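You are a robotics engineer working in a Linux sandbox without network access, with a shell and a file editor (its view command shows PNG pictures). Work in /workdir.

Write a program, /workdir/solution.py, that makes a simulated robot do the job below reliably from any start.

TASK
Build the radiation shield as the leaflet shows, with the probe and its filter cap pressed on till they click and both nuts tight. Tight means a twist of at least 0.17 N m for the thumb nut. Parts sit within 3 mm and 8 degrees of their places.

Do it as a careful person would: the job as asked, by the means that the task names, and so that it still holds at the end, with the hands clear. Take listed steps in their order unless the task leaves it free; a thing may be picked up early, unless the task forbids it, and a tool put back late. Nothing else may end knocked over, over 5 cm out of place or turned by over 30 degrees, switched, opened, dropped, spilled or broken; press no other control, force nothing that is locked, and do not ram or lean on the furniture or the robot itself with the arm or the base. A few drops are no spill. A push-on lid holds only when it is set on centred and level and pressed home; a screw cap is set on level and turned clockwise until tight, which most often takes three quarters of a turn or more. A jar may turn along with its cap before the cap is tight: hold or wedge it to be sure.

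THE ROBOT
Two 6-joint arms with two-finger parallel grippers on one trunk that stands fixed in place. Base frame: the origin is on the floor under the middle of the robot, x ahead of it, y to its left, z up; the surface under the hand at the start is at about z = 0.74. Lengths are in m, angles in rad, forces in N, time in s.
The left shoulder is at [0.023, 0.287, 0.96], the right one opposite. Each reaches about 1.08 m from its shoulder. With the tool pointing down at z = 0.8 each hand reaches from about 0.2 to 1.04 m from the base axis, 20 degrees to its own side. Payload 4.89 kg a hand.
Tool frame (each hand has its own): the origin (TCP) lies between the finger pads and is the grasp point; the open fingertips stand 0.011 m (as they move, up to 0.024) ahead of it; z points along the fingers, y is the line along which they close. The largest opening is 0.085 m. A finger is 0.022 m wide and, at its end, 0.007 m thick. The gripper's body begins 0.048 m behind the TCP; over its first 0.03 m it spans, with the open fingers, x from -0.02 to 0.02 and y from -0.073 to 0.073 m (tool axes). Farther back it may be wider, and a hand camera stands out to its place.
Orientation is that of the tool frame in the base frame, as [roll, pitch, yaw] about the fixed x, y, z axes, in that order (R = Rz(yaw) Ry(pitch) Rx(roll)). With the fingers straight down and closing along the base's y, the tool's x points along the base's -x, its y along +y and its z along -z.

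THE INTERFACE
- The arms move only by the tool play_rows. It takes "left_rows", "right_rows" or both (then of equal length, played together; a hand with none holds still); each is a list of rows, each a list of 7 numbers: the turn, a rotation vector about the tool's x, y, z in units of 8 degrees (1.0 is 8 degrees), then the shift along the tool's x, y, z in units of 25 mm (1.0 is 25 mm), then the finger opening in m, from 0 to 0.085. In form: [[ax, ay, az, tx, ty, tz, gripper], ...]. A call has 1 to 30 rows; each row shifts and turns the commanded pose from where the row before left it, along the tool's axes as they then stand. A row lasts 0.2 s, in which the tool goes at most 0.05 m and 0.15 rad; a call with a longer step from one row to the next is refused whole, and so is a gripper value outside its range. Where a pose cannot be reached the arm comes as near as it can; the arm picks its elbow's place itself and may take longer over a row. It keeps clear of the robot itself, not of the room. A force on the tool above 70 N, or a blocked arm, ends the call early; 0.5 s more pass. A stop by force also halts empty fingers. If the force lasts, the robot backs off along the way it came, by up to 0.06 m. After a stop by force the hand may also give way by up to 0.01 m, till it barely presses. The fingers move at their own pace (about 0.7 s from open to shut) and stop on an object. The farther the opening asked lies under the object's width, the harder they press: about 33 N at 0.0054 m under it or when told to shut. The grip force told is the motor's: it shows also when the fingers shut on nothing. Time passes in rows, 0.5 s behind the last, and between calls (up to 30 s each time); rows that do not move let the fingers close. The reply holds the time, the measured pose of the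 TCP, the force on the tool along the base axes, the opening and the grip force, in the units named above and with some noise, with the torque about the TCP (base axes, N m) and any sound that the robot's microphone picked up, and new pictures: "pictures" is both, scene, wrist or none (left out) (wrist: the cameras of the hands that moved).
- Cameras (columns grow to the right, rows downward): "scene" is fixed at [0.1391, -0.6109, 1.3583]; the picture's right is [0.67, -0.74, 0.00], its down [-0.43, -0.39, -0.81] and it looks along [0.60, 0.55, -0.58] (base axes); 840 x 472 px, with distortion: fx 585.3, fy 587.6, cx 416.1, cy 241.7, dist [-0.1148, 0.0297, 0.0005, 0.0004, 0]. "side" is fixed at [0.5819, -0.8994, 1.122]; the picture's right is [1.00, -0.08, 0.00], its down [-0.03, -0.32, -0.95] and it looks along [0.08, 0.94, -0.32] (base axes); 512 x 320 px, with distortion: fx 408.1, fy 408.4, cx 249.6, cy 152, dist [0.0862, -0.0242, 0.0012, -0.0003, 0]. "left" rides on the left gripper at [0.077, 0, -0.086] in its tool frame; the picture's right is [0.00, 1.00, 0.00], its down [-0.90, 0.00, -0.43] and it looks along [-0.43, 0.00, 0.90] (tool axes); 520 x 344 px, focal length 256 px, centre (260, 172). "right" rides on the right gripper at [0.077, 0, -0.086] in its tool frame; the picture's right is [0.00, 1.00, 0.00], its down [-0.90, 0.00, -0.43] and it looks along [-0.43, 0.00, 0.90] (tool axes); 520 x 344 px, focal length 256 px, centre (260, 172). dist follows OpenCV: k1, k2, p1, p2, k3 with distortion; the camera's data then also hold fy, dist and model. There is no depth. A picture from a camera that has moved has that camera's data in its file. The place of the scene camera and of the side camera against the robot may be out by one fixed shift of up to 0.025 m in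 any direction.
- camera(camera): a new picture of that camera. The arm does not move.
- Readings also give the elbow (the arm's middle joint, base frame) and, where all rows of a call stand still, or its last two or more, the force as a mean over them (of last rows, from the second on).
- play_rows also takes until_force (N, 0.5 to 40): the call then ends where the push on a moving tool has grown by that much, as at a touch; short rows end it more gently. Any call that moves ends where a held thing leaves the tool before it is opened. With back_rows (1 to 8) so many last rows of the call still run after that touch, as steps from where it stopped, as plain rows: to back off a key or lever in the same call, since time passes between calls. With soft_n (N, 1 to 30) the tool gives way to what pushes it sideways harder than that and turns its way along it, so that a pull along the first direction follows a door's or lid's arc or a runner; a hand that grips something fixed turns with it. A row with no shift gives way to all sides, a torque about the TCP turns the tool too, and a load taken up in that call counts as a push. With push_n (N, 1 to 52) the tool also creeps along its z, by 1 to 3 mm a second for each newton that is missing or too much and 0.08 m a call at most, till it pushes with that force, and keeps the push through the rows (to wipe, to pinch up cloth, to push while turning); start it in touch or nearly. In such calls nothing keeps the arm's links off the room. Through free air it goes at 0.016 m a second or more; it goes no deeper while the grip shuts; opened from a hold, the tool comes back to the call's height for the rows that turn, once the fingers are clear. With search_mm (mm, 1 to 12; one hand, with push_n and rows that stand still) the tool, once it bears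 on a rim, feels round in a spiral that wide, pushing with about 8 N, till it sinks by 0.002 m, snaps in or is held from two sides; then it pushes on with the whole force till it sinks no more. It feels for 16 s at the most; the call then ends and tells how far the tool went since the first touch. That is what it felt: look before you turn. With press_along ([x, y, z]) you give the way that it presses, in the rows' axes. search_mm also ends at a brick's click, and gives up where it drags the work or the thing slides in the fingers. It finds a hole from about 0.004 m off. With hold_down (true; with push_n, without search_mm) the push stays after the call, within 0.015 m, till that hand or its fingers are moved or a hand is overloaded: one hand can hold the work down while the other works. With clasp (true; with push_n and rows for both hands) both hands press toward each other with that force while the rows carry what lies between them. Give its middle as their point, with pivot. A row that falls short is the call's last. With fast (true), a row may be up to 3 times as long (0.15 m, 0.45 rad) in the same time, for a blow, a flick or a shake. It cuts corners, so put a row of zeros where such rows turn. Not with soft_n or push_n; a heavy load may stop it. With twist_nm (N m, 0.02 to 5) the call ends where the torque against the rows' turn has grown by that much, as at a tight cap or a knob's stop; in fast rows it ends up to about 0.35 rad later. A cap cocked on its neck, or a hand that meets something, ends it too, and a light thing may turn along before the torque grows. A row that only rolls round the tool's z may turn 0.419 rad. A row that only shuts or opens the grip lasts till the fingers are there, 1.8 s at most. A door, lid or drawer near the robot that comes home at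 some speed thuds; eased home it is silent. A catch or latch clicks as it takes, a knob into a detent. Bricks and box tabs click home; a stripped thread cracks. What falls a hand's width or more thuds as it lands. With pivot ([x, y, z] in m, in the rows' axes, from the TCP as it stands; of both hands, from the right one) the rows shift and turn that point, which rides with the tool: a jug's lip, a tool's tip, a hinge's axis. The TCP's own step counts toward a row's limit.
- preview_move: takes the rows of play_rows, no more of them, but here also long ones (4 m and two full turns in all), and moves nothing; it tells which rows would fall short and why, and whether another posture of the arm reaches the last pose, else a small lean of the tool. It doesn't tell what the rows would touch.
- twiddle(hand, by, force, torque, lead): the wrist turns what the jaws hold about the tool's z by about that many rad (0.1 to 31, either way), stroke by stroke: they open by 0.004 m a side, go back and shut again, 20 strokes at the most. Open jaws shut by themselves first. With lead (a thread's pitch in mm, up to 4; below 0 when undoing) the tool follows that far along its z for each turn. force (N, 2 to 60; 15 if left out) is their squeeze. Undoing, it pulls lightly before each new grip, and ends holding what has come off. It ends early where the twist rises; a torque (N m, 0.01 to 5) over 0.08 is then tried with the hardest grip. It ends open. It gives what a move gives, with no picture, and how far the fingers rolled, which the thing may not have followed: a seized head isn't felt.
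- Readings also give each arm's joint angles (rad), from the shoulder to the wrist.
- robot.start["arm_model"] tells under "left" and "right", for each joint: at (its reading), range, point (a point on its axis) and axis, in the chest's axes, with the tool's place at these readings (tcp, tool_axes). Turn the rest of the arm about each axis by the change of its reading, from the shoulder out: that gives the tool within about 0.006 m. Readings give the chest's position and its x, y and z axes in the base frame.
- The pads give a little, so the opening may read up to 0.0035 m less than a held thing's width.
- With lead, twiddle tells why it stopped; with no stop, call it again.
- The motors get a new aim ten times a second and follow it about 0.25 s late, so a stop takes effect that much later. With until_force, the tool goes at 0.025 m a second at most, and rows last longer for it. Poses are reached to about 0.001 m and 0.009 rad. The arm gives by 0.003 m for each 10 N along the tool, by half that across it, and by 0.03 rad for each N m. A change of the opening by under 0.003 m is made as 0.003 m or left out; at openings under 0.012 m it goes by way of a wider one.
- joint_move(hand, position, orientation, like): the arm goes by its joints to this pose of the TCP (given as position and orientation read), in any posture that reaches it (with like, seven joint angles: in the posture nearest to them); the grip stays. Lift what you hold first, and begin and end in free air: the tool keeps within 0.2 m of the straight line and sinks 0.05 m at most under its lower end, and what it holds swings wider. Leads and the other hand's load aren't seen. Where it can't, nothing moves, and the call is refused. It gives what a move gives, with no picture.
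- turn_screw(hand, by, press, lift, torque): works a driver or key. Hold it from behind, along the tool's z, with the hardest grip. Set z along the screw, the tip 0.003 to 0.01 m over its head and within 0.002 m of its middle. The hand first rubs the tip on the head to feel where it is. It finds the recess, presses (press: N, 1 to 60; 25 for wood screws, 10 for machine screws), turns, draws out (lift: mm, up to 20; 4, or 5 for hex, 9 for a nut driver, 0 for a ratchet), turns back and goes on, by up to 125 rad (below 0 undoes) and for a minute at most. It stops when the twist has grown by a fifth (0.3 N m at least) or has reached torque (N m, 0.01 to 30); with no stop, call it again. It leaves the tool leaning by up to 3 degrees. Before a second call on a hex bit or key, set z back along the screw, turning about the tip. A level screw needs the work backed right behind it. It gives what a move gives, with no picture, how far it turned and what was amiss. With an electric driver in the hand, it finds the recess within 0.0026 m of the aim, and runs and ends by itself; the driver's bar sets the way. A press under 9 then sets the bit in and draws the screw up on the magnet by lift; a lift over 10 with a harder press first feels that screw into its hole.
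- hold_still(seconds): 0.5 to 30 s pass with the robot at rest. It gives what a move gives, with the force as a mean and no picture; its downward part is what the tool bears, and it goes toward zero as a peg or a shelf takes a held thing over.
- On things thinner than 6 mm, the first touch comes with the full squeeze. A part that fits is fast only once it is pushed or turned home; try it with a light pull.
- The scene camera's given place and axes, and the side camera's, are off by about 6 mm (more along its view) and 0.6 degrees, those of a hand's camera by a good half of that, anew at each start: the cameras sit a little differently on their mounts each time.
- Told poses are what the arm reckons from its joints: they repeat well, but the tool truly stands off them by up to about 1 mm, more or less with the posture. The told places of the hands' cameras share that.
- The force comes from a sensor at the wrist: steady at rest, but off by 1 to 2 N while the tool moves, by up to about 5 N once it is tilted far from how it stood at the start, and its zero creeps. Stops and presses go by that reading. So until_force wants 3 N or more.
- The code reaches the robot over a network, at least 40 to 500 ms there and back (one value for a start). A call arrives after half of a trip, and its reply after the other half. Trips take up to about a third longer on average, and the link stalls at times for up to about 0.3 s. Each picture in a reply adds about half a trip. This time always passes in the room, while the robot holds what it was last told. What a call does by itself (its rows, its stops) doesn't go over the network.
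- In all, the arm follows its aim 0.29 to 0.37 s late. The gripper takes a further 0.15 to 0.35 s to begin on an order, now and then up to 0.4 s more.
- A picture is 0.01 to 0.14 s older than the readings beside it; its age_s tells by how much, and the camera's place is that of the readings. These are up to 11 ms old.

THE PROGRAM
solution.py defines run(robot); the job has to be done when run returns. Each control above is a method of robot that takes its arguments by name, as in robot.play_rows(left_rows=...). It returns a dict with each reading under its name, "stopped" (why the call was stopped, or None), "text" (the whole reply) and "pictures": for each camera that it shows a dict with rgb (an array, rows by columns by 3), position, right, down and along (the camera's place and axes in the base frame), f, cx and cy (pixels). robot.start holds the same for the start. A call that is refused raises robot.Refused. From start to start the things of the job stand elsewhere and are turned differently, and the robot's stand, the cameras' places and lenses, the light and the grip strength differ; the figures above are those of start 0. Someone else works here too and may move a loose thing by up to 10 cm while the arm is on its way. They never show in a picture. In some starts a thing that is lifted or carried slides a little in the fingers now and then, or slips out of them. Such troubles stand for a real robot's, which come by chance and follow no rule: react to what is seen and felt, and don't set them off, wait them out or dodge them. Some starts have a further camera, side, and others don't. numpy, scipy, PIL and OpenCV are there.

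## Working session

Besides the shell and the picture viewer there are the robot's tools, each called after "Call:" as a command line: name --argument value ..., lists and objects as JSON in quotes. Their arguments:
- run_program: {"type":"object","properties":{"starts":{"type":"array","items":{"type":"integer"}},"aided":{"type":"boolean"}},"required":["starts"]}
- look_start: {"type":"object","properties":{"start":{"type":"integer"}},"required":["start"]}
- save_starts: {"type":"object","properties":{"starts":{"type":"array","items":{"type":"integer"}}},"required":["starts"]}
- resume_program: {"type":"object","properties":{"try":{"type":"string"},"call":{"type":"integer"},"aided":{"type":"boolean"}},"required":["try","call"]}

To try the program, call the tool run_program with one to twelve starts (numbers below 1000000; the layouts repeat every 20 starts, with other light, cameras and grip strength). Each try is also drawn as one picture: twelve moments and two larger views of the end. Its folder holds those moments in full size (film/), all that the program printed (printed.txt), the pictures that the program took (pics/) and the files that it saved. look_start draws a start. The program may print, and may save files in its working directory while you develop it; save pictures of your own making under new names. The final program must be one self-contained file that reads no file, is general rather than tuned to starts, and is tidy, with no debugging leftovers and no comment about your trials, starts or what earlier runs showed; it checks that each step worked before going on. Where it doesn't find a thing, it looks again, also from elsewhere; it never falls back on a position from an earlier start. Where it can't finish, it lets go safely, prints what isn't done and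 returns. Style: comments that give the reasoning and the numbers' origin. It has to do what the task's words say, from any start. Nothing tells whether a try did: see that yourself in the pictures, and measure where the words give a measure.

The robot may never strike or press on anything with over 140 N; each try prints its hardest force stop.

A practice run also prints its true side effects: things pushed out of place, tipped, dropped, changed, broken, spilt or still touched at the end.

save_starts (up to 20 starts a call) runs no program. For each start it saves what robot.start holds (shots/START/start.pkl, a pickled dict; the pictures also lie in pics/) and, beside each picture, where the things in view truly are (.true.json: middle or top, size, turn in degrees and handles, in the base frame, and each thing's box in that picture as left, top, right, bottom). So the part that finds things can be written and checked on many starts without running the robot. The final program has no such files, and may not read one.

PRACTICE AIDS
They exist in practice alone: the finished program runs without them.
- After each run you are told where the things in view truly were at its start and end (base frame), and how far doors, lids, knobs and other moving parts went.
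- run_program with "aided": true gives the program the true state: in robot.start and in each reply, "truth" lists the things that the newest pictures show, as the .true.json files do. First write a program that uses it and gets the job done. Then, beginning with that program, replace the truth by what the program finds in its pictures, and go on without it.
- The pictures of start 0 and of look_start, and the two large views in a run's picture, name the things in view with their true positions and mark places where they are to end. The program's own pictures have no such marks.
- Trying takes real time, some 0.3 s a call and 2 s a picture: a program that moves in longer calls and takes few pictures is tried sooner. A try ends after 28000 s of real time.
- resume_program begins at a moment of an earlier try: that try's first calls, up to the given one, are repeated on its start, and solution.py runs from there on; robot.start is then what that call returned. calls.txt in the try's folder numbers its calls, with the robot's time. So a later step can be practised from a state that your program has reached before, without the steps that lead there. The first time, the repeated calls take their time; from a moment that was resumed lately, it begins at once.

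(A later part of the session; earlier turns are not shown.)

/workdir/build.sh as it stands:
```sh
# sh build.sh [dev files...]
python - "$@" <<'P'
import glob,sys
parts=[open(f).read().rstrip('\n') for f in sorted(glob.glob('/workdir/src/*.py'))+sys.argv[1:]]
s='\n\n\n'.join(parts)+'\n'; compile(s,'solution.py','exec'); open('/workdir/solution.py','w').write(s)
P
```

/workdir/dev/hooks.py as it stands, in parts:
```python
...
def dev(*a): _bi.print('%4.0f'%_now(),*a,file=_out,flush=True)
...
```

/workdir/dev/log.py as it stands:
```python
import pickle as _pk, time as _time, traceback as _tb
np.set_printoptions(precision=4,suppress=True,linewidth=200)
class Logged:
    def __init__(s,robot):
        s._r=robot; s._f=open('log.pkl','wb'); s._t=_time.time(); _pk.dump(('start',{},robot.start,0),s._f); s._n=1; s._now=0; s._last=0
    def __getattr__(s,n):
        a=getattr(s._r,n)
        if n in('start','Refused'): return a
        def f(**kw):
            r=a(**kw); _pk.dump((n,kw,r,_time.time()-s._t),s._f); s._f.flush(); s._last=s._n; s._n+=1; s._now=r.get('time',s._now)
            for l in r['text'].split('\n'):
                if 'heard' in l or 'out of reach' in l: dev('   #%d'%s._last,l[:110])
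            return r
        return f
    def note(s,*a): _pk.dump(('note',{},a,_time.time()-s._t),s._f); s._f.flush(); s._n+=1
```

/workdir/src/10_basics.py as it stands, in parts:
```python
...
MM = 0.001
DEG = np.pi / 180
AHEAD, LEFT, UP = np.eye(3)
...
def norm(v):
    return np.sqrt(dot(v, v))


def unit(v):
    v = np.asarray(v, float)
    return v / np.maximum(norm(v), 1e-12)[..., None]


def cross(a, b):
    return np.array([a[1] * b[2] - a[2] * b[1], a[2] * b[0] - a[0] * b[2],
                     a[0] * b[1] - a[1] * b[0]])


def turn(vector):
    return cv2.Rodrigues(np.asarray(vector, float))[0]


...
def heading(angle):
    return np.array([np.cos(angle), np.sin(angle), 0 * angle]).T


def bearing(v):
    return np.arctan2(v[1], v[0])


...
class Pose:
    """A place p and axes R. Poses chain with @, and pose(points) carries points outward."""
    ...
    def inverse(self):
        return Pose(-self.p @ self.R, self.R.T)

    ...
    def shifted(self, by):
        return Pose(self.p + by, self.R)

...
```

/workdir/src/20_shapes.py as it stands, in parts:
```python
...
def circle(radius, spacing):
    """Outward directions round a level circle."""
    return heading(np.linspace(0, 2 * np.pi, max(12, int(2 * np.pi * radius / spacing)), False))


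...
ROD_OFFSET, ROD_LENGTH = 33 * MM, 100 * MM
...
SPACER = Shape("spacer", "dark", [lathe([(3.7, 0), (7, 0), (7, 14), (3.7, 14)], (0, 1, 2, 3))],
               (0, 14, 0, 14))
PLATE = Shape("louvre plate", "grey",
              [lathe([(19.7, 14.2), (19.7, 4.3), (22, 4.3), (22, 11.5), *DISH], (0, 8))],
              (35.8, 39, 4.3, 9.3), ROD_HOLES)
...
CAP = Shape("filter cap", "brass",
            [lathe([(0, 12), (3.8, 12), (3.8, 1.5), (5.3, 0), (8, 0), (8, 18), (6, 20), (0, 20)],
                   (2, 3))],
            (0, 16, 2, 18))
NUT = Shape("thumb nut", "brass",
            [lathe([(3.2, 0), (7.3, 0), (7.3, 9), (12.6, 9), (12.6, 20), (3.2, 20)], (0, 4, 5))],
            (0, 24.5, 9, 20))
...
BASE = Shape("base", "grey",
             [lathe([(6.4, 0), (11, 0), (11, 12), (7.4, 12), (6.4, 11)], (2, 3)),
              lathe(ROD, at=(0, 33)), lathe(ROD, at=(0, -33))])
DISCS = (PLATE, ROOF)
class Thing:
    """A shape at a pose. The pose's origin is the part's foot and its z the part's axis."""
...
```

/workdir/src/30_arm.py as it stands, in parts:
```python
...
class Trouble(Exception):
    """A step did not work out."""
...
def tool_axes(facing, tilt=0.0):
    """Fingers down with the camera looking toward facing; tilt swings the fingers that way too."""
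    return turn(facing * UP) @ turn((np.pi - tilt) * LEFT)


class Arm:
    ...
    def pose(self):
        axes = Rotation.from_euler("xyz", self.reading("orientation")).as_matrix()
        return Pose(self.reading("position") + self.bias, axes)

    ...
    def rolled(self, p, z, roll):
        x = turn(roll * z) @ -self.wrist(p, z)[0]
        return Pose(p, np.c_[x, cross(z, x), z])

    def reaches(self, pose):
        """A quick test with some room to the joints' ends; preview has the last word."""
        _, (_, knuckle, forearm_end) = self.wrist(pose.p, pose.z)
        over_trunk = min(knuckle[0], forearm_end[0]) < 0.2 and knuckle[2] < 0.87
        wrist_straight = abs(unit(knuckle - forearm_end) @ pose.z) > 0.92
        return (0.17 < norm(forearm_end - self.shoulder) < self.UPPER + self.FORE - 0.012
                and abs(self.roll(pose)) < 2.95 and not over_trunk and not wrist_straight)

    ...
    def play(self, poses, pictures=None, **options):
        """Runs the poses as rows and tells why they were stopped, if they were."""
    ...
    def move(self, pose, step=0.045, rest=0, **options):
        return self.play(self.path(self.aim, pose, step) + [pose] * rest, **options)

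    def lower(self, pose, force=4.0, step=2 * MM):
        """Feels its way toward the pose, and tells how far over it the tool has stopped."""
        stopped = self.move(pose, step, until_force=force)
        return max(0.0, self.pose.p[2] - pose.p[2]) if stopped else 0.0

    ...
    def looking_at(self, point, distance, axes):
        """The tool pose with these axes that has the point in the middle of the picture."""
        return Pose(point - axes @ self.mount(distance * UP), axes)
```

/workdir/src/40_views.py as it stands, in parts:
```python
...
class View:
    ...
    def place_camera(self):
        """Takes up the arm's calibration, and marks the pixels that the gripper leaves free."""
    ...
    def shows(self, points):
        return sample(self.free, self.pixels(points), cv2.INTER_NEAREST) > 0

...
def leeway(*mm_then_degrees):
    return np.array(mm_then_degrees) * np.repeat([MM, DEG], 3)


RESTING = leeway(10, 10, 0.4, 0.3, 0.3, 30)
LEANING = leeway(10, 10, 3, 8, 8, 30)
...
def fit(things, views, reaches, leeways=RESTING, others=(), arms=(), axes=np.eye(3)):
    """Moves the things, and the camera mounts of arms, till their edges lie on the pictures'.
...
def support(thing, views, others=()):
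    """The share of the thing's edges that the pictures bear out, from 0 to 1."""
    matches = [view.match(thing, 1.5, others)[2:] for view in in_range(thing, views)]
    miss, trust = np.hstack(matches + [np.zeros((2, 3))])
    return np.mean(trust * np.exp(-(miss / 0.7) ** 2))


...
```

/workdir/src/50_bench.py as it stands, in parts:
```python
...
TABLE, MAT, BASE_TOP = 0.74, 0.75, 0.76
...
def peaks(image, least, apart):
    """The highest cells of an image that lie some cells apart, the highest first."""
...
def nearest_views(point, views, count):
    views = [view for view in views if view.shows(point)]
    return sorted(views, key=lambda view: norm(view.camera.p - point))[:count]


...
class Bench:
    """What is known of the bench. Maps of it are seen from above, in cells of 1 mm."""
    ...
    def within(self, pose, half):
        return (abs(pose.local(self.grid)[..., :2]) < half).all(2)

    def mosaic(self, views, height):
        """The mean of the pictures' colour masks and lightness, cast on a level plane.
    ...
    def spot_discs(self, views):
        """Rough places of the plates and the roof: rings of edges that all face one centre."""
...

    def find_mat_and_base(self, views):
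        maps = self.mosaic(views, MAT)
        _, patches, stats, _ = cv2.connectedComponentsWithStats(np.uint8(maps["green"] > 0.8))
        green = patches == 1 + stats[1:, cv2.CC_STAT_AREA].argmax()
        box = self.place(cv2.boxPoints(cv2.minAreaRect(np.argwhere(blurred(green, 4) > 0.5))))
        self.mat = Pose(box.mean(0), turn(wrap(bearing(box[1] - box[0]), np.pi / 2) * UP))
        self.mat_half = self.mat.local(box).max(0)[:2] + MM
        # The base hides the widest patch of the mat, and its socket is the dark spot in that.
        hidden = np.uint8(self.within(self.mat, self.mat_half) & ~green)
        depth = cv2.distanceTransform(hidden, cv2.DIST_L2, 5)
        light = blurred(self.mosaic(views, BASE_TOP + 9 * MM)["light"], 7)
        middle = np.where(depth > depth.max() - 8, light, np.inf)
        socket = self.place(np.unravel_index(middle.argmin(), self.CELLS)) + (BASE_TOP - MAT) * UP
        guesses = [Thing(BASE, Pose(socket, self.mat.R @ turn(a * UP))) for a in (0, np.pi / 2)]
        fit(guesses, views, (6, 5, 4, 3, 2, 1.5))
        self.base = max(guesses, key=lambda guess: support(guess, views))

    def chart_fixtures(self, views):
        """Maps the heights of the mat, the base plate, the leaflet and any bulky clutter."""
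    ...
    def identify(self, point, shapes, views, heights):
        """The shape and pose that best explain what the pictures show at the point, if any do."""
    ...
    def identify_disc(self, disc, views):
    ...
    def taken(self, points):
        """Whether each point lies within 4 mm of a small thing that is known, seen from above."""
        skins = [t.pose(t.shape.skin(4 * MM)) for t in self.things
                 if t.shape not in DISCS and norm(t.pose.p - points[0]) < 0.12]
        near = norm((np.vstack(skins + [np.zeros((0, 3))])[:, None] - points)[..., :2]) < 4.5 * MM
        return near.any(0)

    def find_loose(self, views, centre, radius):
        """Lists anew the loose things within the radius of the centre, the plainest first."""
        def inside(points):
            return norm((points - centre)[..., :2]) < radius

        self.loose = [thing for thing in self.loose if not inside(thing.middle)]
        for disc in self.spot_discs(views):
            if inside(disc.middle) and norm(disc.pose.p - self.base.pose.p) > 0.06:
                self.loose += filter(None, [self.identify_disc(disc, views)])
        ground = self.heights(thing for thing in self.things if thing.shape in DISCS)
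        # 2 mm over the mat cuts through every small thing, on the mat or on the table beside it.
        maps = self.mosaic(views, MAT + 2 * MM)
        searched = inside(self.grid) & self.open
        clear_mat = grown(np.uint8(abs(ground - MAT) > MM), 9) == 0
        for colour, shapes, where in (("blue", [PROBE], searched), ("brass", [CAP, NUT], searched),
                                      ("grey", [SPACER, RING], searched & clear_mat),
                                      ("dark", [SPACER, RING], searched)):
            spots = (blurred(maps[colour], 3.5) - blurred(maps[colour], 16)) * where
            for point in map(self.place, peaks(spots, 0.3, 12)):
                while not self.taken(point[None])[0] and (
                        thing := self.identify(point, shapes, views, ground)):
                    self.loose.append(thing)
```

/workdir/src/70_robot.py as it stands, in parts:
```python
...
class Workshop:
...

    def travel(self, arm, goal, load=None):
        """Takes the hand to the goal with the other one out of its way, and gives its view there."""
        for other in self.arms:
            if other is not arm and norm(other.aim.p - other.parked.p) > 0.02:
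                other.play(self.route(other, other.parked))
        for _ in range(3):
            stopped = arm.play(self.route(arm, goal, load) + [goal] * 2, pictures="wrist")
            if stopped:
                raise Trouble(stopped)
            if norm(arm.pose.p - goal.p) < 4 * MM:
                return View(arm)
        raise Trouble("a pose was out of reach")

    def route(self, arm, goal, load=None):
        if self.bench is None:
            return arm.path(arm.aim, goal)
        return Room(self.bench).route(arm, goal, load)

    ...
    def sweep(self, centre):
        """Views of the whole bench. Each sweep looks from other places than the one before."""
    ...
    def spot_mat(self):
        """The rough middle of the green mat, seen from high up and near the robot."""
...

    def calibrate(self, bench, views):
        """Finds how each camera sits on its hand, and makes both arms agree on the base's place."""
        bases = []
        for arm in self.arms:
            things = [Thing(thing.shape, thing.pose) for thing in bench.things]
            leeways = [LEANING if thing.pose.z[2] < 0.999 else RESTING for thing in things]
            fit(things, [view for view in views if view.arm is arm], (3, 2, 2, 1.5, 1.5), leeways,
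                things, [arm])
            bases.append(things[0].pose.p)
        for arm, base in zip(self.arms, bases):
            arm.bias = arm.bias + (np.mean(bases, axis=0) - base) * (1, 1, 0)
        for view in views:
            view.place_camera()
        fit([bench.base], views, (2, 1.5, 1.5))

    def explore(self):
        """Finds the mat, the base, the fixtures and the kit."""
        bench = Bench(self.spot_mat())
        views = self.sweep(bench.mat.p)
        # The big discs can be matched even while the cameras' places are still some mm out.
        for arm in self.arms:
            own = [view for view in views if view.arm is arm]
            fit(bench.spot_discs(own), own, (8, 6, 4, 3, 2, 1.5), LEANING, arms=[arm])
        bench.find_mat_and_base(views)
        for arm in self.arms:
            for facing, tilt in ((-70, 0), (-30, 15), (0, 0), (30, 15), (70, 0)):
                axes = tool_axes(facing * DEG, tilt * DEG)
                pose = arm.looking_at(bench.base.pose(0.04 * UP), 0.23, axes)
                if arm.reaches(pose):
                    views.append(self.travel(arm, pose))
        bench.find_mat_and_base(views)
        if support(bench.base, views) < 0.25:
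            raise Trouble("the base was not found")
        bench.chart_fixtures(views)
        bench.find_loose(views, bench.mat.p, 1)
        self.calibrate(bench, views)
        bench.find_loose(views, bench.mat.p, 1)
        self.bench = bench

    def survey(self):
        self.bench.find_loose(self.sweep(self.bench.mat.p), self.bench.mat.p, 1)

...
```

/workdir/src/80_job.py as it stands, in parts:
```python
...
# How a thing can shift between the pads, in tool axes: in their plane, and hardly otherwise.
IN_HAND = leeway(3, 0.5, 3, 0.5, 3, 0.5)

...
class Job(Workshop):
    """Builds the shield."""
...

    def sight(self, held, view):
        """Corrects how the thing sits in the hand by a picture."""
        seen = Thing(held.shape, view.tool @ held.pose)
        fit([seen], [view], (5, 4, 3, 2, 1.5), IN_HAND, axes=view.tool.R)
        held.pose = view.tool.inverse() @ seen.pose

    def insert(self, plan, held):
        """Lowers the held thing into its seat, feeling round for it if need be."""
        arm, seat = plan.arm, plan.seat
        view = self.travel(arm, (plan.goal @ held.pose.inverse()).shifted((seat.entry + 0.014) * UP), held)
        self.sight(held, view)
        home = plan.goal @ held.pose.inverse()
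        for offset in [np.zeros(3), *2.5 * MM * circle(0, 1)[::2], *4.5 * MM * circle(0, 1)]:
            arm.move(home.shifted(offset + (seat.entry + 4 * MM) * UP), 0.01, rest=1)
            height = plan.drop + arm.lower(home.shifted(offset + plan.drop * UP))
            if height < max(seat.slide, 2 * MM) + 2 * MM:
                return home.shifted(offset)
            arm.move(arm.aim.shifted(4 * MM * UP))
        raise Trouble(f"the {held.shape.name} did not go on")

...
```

```bash
cd /workdir && python - <<'E'
p='/workdir/src/70_robot.py'; s=open(p).read()
a=s.index("    def calibrate"); b=s.index("    def survey")
s=s[:a]+'''    def circle_base(self, arm, base):
        """Close views from right over the base with the wrist at all its turns, and two slanted."""
        poses = [arm.rolled(base.pose((ROD_LENGTH + 0.05) * UP), -UP, roll * DEG)
                 for roll in range(-150, 151, 60)]
        outward = bearing(base.pose.p - arm.shoulder)
        poses += [arm.looking_at(base.middle, 0.25, tool_axes(outward + aside * DEG, 22 * DEG))
                  for aside in (-40, 40)]
        arm.move(poses[2].shifted(0.05 * UP))
        return [self.travel(arm, pose) for pose in poses if arm.reaches(pose)]

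    def calibrate(self, bench, views):
        """Finds how each camera sits on its hand, and makes both arms agree on the base's place."""
        bases = []
        for arm in self.arms:
            own = [view for view in views if view.arm is arm]
            base = Thing(BASE, Pose([*bench.base.pose.p[:2], BASE_TOP],
                                    turn(bearing(bench.base.pose.R[:, 0]) * UP)))
            discs = list(filter(None, (bench.identify_disc(d, own) for d in bench.spot_discs(own))))
            fit([base] + discs, own, (6, 5, 4, 3, 2, 2, 1.5, 1.5),
                [SLIDING] + [LEANING] * len(discs), arms=[arm])
            bases.append(base.pose.p)
        for arm, place in zip(self.arms, bases):
            arm.bias = np.mean(bases, axis=0) - place
        for view in views:
            view.place_camera()
        bench.base.pose = Pose(np.mean(bases, axis=0), base.pose.R)

    def explore(self):
        """Finds the mat, the base, the fixtures and the kit."""
        bench = Bench(self.spot_mat())
        views = self.sweep(bench.mat.p)
        # The big discs can be matched even while the cameras' places are still some mm out.
        for arm in self.arms:
            own = [view for view in views if view.arm is arm]
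            fit(bench.spot_discs(own), own, (8, 6, 4, 3, 2, 1.5), LEANING, arms=[arm])
        bench.find_mat_and_base(views)
        for arm in reversed(self.arms):
            self.make_way(arm)
            views += self.circle_base(arm, bench.base)
        self.calibrate(bench, views)
        if support(bench.base, views) < 0.25:
            raise Trouble("the base was not found")
        bench.find_mat(views)
        bench.chart_fixtures(views)
        bench.find_loose(views, bench.mat.p, 1)
        self.bench = bench

'''+s[b:]
s=s.replace('''    def travel(self, arm, goal, load=None):
        """Takes the hand to the goal with the other one out of its way, and gives its view there."""
        for other in self.arms:
            if other is not arm and norm(other.aim.p - other.parked.p) > 0.02:
                other.play(self.route(other, other.parked))
''','''    def make_way(self, arm):
        for other in self.arms:
            if other is not arm and norm(other.aim.p - other.parked.p) > 0.02:
                other.play(self.route(other, other.parked))

    def travel(self, arm, goal, load=None):
        """Takes the hand to the goal with the other one out of its way, and gives its view there."""
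        self.make_way(arm)
''').replace("bench.find_mat_and_base(views)","bench.find_base(views, bench.find_mat(views))")
open(p,'w').write(s)
p='/workdir/src/40_views.py'; s=open(p).read()
s=s.replace("RESTING = ","SLIDING = leeway(3, 3, 0.001, 0.001, 0.001, 1)\nRESTING = ")
open(p,'w').write(s)
p='/workdir/src/50_bench.py'; s=open(p).read()
s=s.replace('''    def find_mat_and_base(self, views):
        maps = self.mosaic(views, MAT)
        _, patches, stats, _ = cv2.connectedComponentsWithStats(np.uint8(maps["green"] > 0.8))
''','''    def find_mat(self, views):
        """Finds the mat's outline, and gives the map of where it is bare."""
        green = self.mosaic(views, MAT)["green"] > 0.8
        _, patches, stats, _ = cv2.connectedComponentsWithStats(np.uint8(green))
''').replace('''[:2] + MM
        # The base hides the widest patch of the mat, and its socket is the dark spot in that.
        hidden = np.uint8(self.within(self.mat, self.mat_half) & ~green)''','''[:2] + MM
        return green

    def find_base(self, views, bare):
        """The base hides the widest patch of the mat, and its socket is the dark spot in that."""
        hidden = np.uint8(self.within(self.mat, self.mat_half) & ~bare)''')
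a=s.index("            for point in map(self.place, peaks(spots")
s=s[:a]+'''            barren = []
            for point in map(self.place, peaks(spots, 0.3, 5)):
                if all(norm(point - p) > 14 * MM for p in barren) and not self.taken(point[None])[0]:
                    if thing := self.identify(point, shapes, views, ground):
                        self.loose.append(thing)
                    else:
                        barren.append(point)
'''
s=s.replace('''        self.loose = [thing for thing in self.loose if not inside(thing.middle)]
''','''        self.loose = [thing for thing in self.loose if not inside(thing.middle)
                      or len(nearest_views(thing.middle, views, 2)) < 2]
''')
s=s.replace("    views = [view for view in views if view.shows(point)]\n","    views = [view for view in views if view.shows(point + 9 * MM * circle(0, 1)).all()]\n")
open(p,'w').write(s)
p='/workdir/src/80_job.py'; s=open(p).read()
a=s.index("    def sight"); b=s.index("    def insert")
s=s[:a]+'''    def sight(self, held, view):
        """Corrects by a picture how the thing sits in the hand, and where the base stands."""
        seen = Thing(held.shape, view.tool @ held.pose)
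        ray, y = unit(seen.middle - view.camera.p), view.tool.R[:, 1]
        fit([seen], [view], (4, 3, 2, 1.5), IN_HAND[held.shape in DISCS], self.bench.things,
            axes=np.c_[unit(cross(y, ray)), y, ray])
        held.pose = view.tool.inverse() @ seen.pose
        self.track_base([view], [seen])

    def track_base(self, views, others=()):
        """The base has some play between its rails, and each push may shift it."""
        bench, before = self.bench, self.bench.base.pose
        fit([bench.base], views, (3, 2, 1.5, 1), SLIDING, [*bench.built, *others])
        for thing in bench.built:
            thing.pose = bench.base.pose @ before.inverse() @ thing.pose

'''+s[b:]
s=s.replace("IN_HAND = leeway(3, 0.5, 3, 0.5, 3, 0.5)","IN_HAND = leeway(3, 1, 0.01, 0.01, 0.01, 0.01), leeway(3, 3, 0.01, 3, 3, 3)")
open(p,'w').write(s)
E
cat > dev/exp1.py <<'E'
import os as _os
_S=int(_os.getcwd().split('start')[-1]); _rng=np.random.default_rng(_S)
class _Stop(Exception): pass
def _trials(self,plan,held):
    arm,seat=plan.arm,plan.seat; B=self.bench
    if seat.entry==0: return _insert(self,plan,held)
    rel=B.base.pose.inverse()@plan.goal; b0=B.base.pose.p; nominal=held.pose
    deep=max(plan.drop,seat.entry-0.024)
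    for meth,d in _TR.get(held.shape,[])+[('end',0)]:
        v=self.travel(arm,(B.base.pose@rel@held.pose.inverse()).shifted((seat.entry+.014)*UP),held); self.sight(held,v)
        home=B.base.pose@rel@held.pose.inverse(); off=d*MM*heading(_rng.uniform(0,6.28))
        arm.move(home.shifted(off+(seat.entry+3*MM)*UP),0.01,rest=1); real=(arm.pose.p-home.p)[:2]/MM; t0=arm.reply['time']; tgt=home.shifted(off+deep*UP); txt=''
        down=(-UP@arm.aim.R).tolist()
        if meth[0]=='A': arm.lower(tgt,int(meth[1:]),1.5*MM)
        if meth=='F': arm.move(tgt,1.5*MM,until_force=8,soft_n=2)
        if meth in('S','end'):
            if arm.lower(tgt,4,1.5*MM)+deep>seat.entry-5*MM:
                arm.play([arm.aim]*3,push_n=6,search_mm=4,press_along=down); txt=' '.join(l for l in arm.reply['text'].split('\n') if not l.startswith(('left_','right_','time','chest')))[:230]
        dev('TRIAL',held.shape.name,meth,'off %.1f'%norm(real),real.round(1),'depth %.1f'%((seat.entry-(arm.pose.p-home.p)[2])/MM),'end',((arm.pose.p-home.p)[:2]/MM).round(1),'base',((B.base.pose.p-b0)[:2]/MM).round(1),'held',((held.pose.p-nominal.p)/MM).round(1),'%.0fs'%(arm.reply['time']-t0),txt)
        if meth!='end': arm.move(Pose([*arm.aim.p[:2],home.p[2]+seat.entry+.006],arm.aim.R),.005)
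_insert=Job.insert; Job.insert=_trials
_ALL=[('A4',0),('A4',0),('A4',.8),('A4',1.5),('A8',1),('A8',1.5),('A15',1),('A15',1.5),('F',1),('F',1.5),('S',1),('S',1.5),('S',2),('S',3)]
_TR={9:{SPACER:_ALL},10:{PLATE:_ALL},14:{CAP:_ALL},3:{},2:{NUT:[('A4',0),('A4',.8),('A4',1.5),('S',1.5),('S',2.5)]}}[_S]
_steps=Job.steps
def _st(self):
    S=list(_steps(self)); return [S[i] for i in {9:[2],10:[4],14:[0,1],3:[17],2:[17,18]}[_S]]
Job.steps=_st
E
sh build.sh dev/log.py dev/hooks.py dev/exp1.py
```

```text
(no output)
```

Call:
run_program --starts '[9,10,14,3,2]' --aided true

```text
start 9: the program ran to its end; ended at 356 s after 111 calls; force stops 0; side effects: none; picture: runs/013_start9/film.png
truly, at the start (base frame, m): rod spacer middle [0.578, 0.011, 0.757], turned 12.0 degrees; rod spacer middle [0.535, 0.019, 0.757], turned -8.0 degrees; louvre plate middle [0.313, 0.311, 0.757], turned 94.0 degrees; rod spacer middle [0.341, -0.323, 0.757], turned 66.0 degrees; rod spacer middle [0.285, -0.19, 0.757], turned 8.0 degrees; louvre plate middle [0.295, 0.157, 0.757], turned 115.0 degrees; rod spacer middle [0.557, -0.277, 0.757], turned 142.0 degrees; rod spacer middle [0.293, -0.362, 0.757], turned 57.0 degrees; louvre plate middle [0.552, 0.29, 0.757], turned -70.0 degrees; rod spacer middle [0.44, -0.193, 0.757], turned -139.0 degrees; rod spacer middle [0.35, -0.198, 0.757], turned 85.0 degrees; louvre plate middle [0.495, 0.135, 0.757], turned -90.0 degrees; rod spacer middle [0.299, -0.225, 0.757], turned -49.0 degrees; rod spacer middle [0.542, -0.322, 0.757], turned -153.0 degrees; shield roof middle [0.521, -0.143, 0.763], turned -179.0 degrees; air probe middle [0.405, -0.264, 0.758], turned 103.0 degrees
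truly, at the end (base frame, m): rod spacer middle [0.578, 0.011, 0.757], turned 12.0 degrees; rod spacer middle [0.535, 0.019, 0.757], turned -8.0 degrees; louvre plate middle [0.313, 0.311, 0.757], turned 94.0 degrees; rod spacer middle [0.45, -0.044, 0.767], turned 118.0 degrees; rod spacer middle [0.285, -0.19, 0.757], turned 8.0 degrees; louvre plate middle [0.295, 0.157, 0.757], turned 115.0 degrees; rod spacer middle [0.557, -0.277, 0.757], turned 142.0 degrees; rod spacer middle [0.293, -0.362, 0.757], turned 57.0 degrees; louvre plate middle [0.552, 0.29, 0.757], turned -70.0 degrees; rod spacer middle [0.44, -0.193, 0.757], turned -139.0 degrees; rod spacer middle [0.35, -0.198, 0.757], turned 85.0 degrees; louvre plate middle [0.495, 0.135, 0.757], turned -90.0 degrees; rod spacer middle [0.299, -0.225, 0.757], turned -49.0 degrees; rod spacer middle [0.542, -0.322, 0.757], turned -153.0 degrees; shield roof middle [0.521, -0.143, 0.763], turned -179.0 degrees; air probe middle [0.407, -0.264, 0.758], turned 20.0 degrees
end sim 355 real 804 cpu 30

start 10: the program ran to its end; ended at 383 s after 112 calls; force stops 0; side effects: none; picture: runs/013_start10/film.png
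truly, at the start (base frame, m): rod spacer middle [0.769, -0.166, 0.757], turned -144.0 degrees; rod spacer middle [0.673, -0.158, 0.757], turned 126.0 degrees; louvre plate middle [0.688, 0.337, 0.757], turned 89.0 degrees; rod spacer middle [0.628, -0.354, 0.757], turned 176.0 degrees; rod spacer middle [0.766, -0.26, 0.757], turned -25.0 degrees; louvre plate middle [0.651, 0.072, 0.757], turned -168.0 degrees; rod spacer middle [0.885, -0.275, 0.757], turned 55.0 degrees; rod spacer middle [0.717, -0.314, 0.757], turned 5.0 degrees; louvre plate middle [0.917, 0.284, 0.757], turned 105.0 degrees; rod spacer middle [0.667, -0.193, 0.757], turned 107.0 degrees; rod spacer middle [0.655, -0.413, 0.747], turned -159.0 degrees; louvre plate middle [0.845, 0.135, 0.757], turned -90.0 degrees; rod spacer middle [0.625, -0.295, 0.757], turned -67.0 degrees; rod spacer middle [0.923, -0.308, 0.757], turned -163.0 degrees; shield roof middle [0.885, -0.146, 0.763], turned 5.0 degrees; air probe middle [0.732, -0.241, 0.758], turned 78.0 degrees
truly, at the end (base frame, m): rod spacer middle [0.769, -0.166, 0.757], turned -144.0 degrees; rod spacer middle [0.673, -0.158, 0.757], turned 126.0 degrees; louvre plate middle [0.688, 0.337, 0.757], turned 89.0 degrees; rod spacer middle [0.628, -0.354, 0.757], turned 176.0 degrees; rod spacer middle [0.766, -0.26, 0.757], turned -25.0 degrees; louvre plate middle [0.651, 0.072, 0.757], turned -168.0 degrees; rod spacer middle [0.885, -0.275, 0.757], turned 55.0 degrees; rod spacer middle [0.717, -0.314, 0.757], turned 5.0 degrees; louvre plate middle [0.917, 0.284, 0.757], turned 105.0 degrees; rod spacer middle [0.667, -0.193, 0.757], turned 107.0 degrees; rod spacer middle [0.655, -0.413, 0.747], turned -159.0 degrees; louvre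 plate middle [0.789, -0.012, 0.835], turned -67.0 degrees; rod spacer middle [0.625, -0.295, 0.757], turned -67.0 degrees; rod spacer middle [0.923, -0.308, 0.757], turned -163.0 degrees; shield roof middle [0.885, -0.146, 0.763], turned 5.0 degrees; air probe middle [0.734, -0.241, 0.758], turned -3.0 degrees
end sim 383 real 850 cpu 33

start 14: the program ran to its end; ended at 408 s after 138 calls; force stops 0; side effects: none; picture: runs/013_start14/film.png
truly, at the start (base frame, m): rod spacer middle [0.493, -0.304, 0.746], turned 90.0 degrees; rod spacer middle [0.821, 0.114, 0.757], turned 36.0 degrees; louvre plate middle [0.569, 0.313, 0.757], turned -179.0 degrees; rod spacer middle [0.57, -0.291, 0.757], turned 166.0 degrees; rod spacer middle [0.566, -0.227, 0.757], turned 118.0 degrees; louvre plate middle [0.553, 0.105, 0.757], turned -109.0 degrees; rod spacer middle [0.546, -0.418, 0.747], turned 83.0 degrees; rod spacer middle [0.524, -0.265, 0.757], turned 14.0 degrees; louvre plate middle [0.767, 0.236, 0.757], turned -126.0 degrees; rod spacer middle [0.538, -0.175, 0.757], turned 114.0 degrees; rod spacer middle [0.65, -0.2, 0.757], turned -15.0 degrees; louvre plate middle [0.545, -0.048, 0.757], turned -179.0 degrees; rod spacer middle [0.654, -0.245, 0.757], turned -39.0 degrees; rod spacer middle [0.594, -0.41, 0.747], turned 134.0 degrees; shield roof middle [0.745, -0.17, 0.763], turned -90.0 degrees; air probe middle [0.531, -0.208, 0.758], turned 10.0 degrees
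truly, at the end (base frame, m): rod spacer middle [0.493, -0.304, 0.746], turned 90.0 degrees; rod spacer middle [0.821, 0.114, 0.757], turned 36.0 degrees; louvre plate middle [0.569, 0.313, 0.757], turned -179.0 degrees; rod spacer middle [0.57, -0.291, 0.757], turned 166.0 degrees; rod spacer middle [0.566, -0.227, 0.757], turned 118.0 degrees; louvre plate middle [0.553, 0.105, 0.757], turned -109.0 degrees; rod spacer middle [0.546, -0.418, 0.747], turned 83.0 degrees; rod spacer middle [0.524, -0.265, 0.757], turned 14.0 degrees; louvre plate middle [0.767, 0.236, 0.757], turned -126.0 degrees; rod spacer middle [0.538, -0.175, 0.757], turned 114.0 degrees; rod spacer middle [0.65, -0.2, 0.757], turned -15.0 degrees; louvre plate middle [0.545, -0.048, 0.757], turned -179.0 degrees; rod spacer middle [0.654, -0.245, 0.757], turned -39.0 degrees; rod spacer middle [0.594, -0.41, 0.747], turned 134.0 degrees; shield roof middle [0.745, -0.17, 0.763], turned -90.0 degrees; air probe middle [0.701, -0.009, 0.787], turned -57.0 degrees
end sim 408 real 971 cpu 35

start 3: the program ran to its end; ended at 369 s after 62 calls; force stops 0; side effects: none; picture: runs/013_start3/film.png
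truly, at the start (base frame, m): rod spacer middle [0.364, -0.339, 0.757], turned 118.0 degrees; rod spacer middle [0.386, -0.162, 0.757], turned 124.0 degrees; louvre plate middle [0.414, 0.36, 0.756], turned 125.0 degrees; rod spacer middle [0.37, -0.266, 0.757], turned -169.0 degrees; rod spacer middle [0.366, -0.38, 0.747], turned -11.0 degrees; louvre plate middle [0.38, 0.085, 0.757], turned 132.0 degrees; rod spacer middle [0.51, -0.294, 0.757], turned -46.0 degrees; rod spacer middle [0.45, -0.232, 0.757], turned 57.0 degrees; louvre plate middle [0.644, 0.29, 0.757], turned -35.0 degrees; rod spacer middle [0.391, -0.238, 0.757], turned -84.0 degrees; rod spacer middle [0.52, -0.238, 0.757], turned 162.0 degrees; louvre plate middle [0.595, 0.135, 0.757], turned -90.0 degrees; rod spacer middle [0.377, -0.408, 0.747], turned 17.0 degrees; rod spacer middle [0.561, -0.409, 0.747], turned -43.0 degrees; shield roof middle [0.611, -0.15, 0.763], turned 101.0 degrees; air probe middle [0.583, -0.256, 0.758], turned 37.0 degrees
truly, at the end (base frame, m): rod spacer middle [0.364, -0.339, 0.757], turned 118.0 degrees; rod spacer middle [0.386, -0.162, 0.757], turned 124.0 degrees; louvre plate middle [0.414, 0.36, 0.755], turned 125.0 degrees; rod spacer middle [0.37, -0.266, 0.757], turned -169.0 degrees; rod spacer middle [0.366, -0.38, 0.747], turned -11.0 degrees; louvre plate middle [0.38, 0.085, 0.757], turned 132.0 degrees; rod spacer middle [0.51, -0.294, 0.757], turned -46.0 degrees; rod spacer middle [0.45, -0.232, 0.757], turned 57.0 degrees; louvre plate middle [0.644, 0.29, 0.757], turned -35.0 degrees; rod spacer middle [0.391, -0.238, 0.757], turned -84.0 degrees; rod spacer middle [0.52, -0.238, 0.757], turned 162.0 degrees; louvre plate middle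 [0.595, 0.135, 0.757], turned -90.0 degrees; rod spacer middle [0.377, -0.408, 0.747], turned 17.0 degrees; rod spacer middle [0.561, -0.409, 0.747], turned -43.0 degrees; shield roof middle [0.611, -0.15, 0.763], turned 101.0 degrees; air probe middle [0.585, -0.255, 0.758], turned 50.0 degrees
end sim 368 real 776 cpu 31

start 2: the program ran to its end; ended at 673 s after 126 calls; force stops 0; side effects: none; picture: runs/013_start2/film.png
truly, at the start (base frame, m): rod spacer middle [0.718, -0.001, 0.757], turned -135.0 degrees; rod spacer middle [0.442, -0.093, 0.757], turned -17.0 degrees; louvre plate middle [0.488, 0.261, 0.757], turned 14.0 degrees; rod spacer middle [0.426, -0.453, 0.747], turned 99.0 degrees; rod spacer middle [0.556, -0.236, 0.757], turned -90.0 degrees; louvre plate middle [0.476, 0.101, 0.757], turned 2.0 degrees; rod spacer middle [0.566, -0.341, 0.757], turned 41.0 degrees; rod spacer middle [0.443, -0.353, 0.757], turned -76.0 degrees; louvre plate middle [0.645, 0.23, 0.757], turned -90.0 degrees; rod spacer middle [0.422, -0.384, 0.757], turned 7.0 degrees; rod spacer middle [0.495, -0.321, 0.757], turned 149.0 degrees; louvre plate middle [0.645, 0.085, 0.757], turned -90.0 degrees; rod spacer middle [0.444, -0.314, 0.757], turned 75.0 degrees; rod spacer middle [0.671, -0.414, 0.757], turned -106.0 degrees; shield roof middle [0.645, -0.22, 0.763], turned -90.0 degrees; air probe middle [0.556, -0.31, 0.758], turned -25.0 degrees
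truly, at the end (base frame, m): rod spacer middle [0.718, -0.001, 0.757], turned -135.0 degrees; rod spacer middle [0.442, -0.093, 0.757], turned -17.0 degrees; louvre plate middle [0.488, 0.261, 0.757], turned 14.0 degrees; rod spacer middle [0.426, -0.453, 0.747], turned 99.0 degrees; rod spacer middle [0.556, -0.236, 0.757], turned -90.0 degrees; louvre plate middle [0.476, 0.101, 0.757], turned 2.0 degrees; rod spacer middle [0.566, -0.341, 0.757], turned 41.0 degrees; rod spacer middle [0.443, -0.353, 0.757], turned -76.0 degrees; louvre plate middle [0.645, 0.23, 0.757], turned -90.0 degrees; rod spacer middle [0.422, -0.384, 0.757], turned 7.0 degrees; rod spacer middle [0.495, -0.321, 0.757], turned 149.0 degrees; louvre plate middle [0.645, 0.085, 0.757], turned -90.0 degrees; rod spacer middle [0.444, -0.314, 0.757], turned 75.0 degrees; rod spacer middle [0.671, -0.414, 0.757], turned -106.0 degrees; shield roof middle [0.645, -0.22, 0.763], turned -90.0 degrees; air probe middle [0.558, -0.311, 0.758], turned -55.0 degrees
end sim 673 real 1605 cpu 36
```

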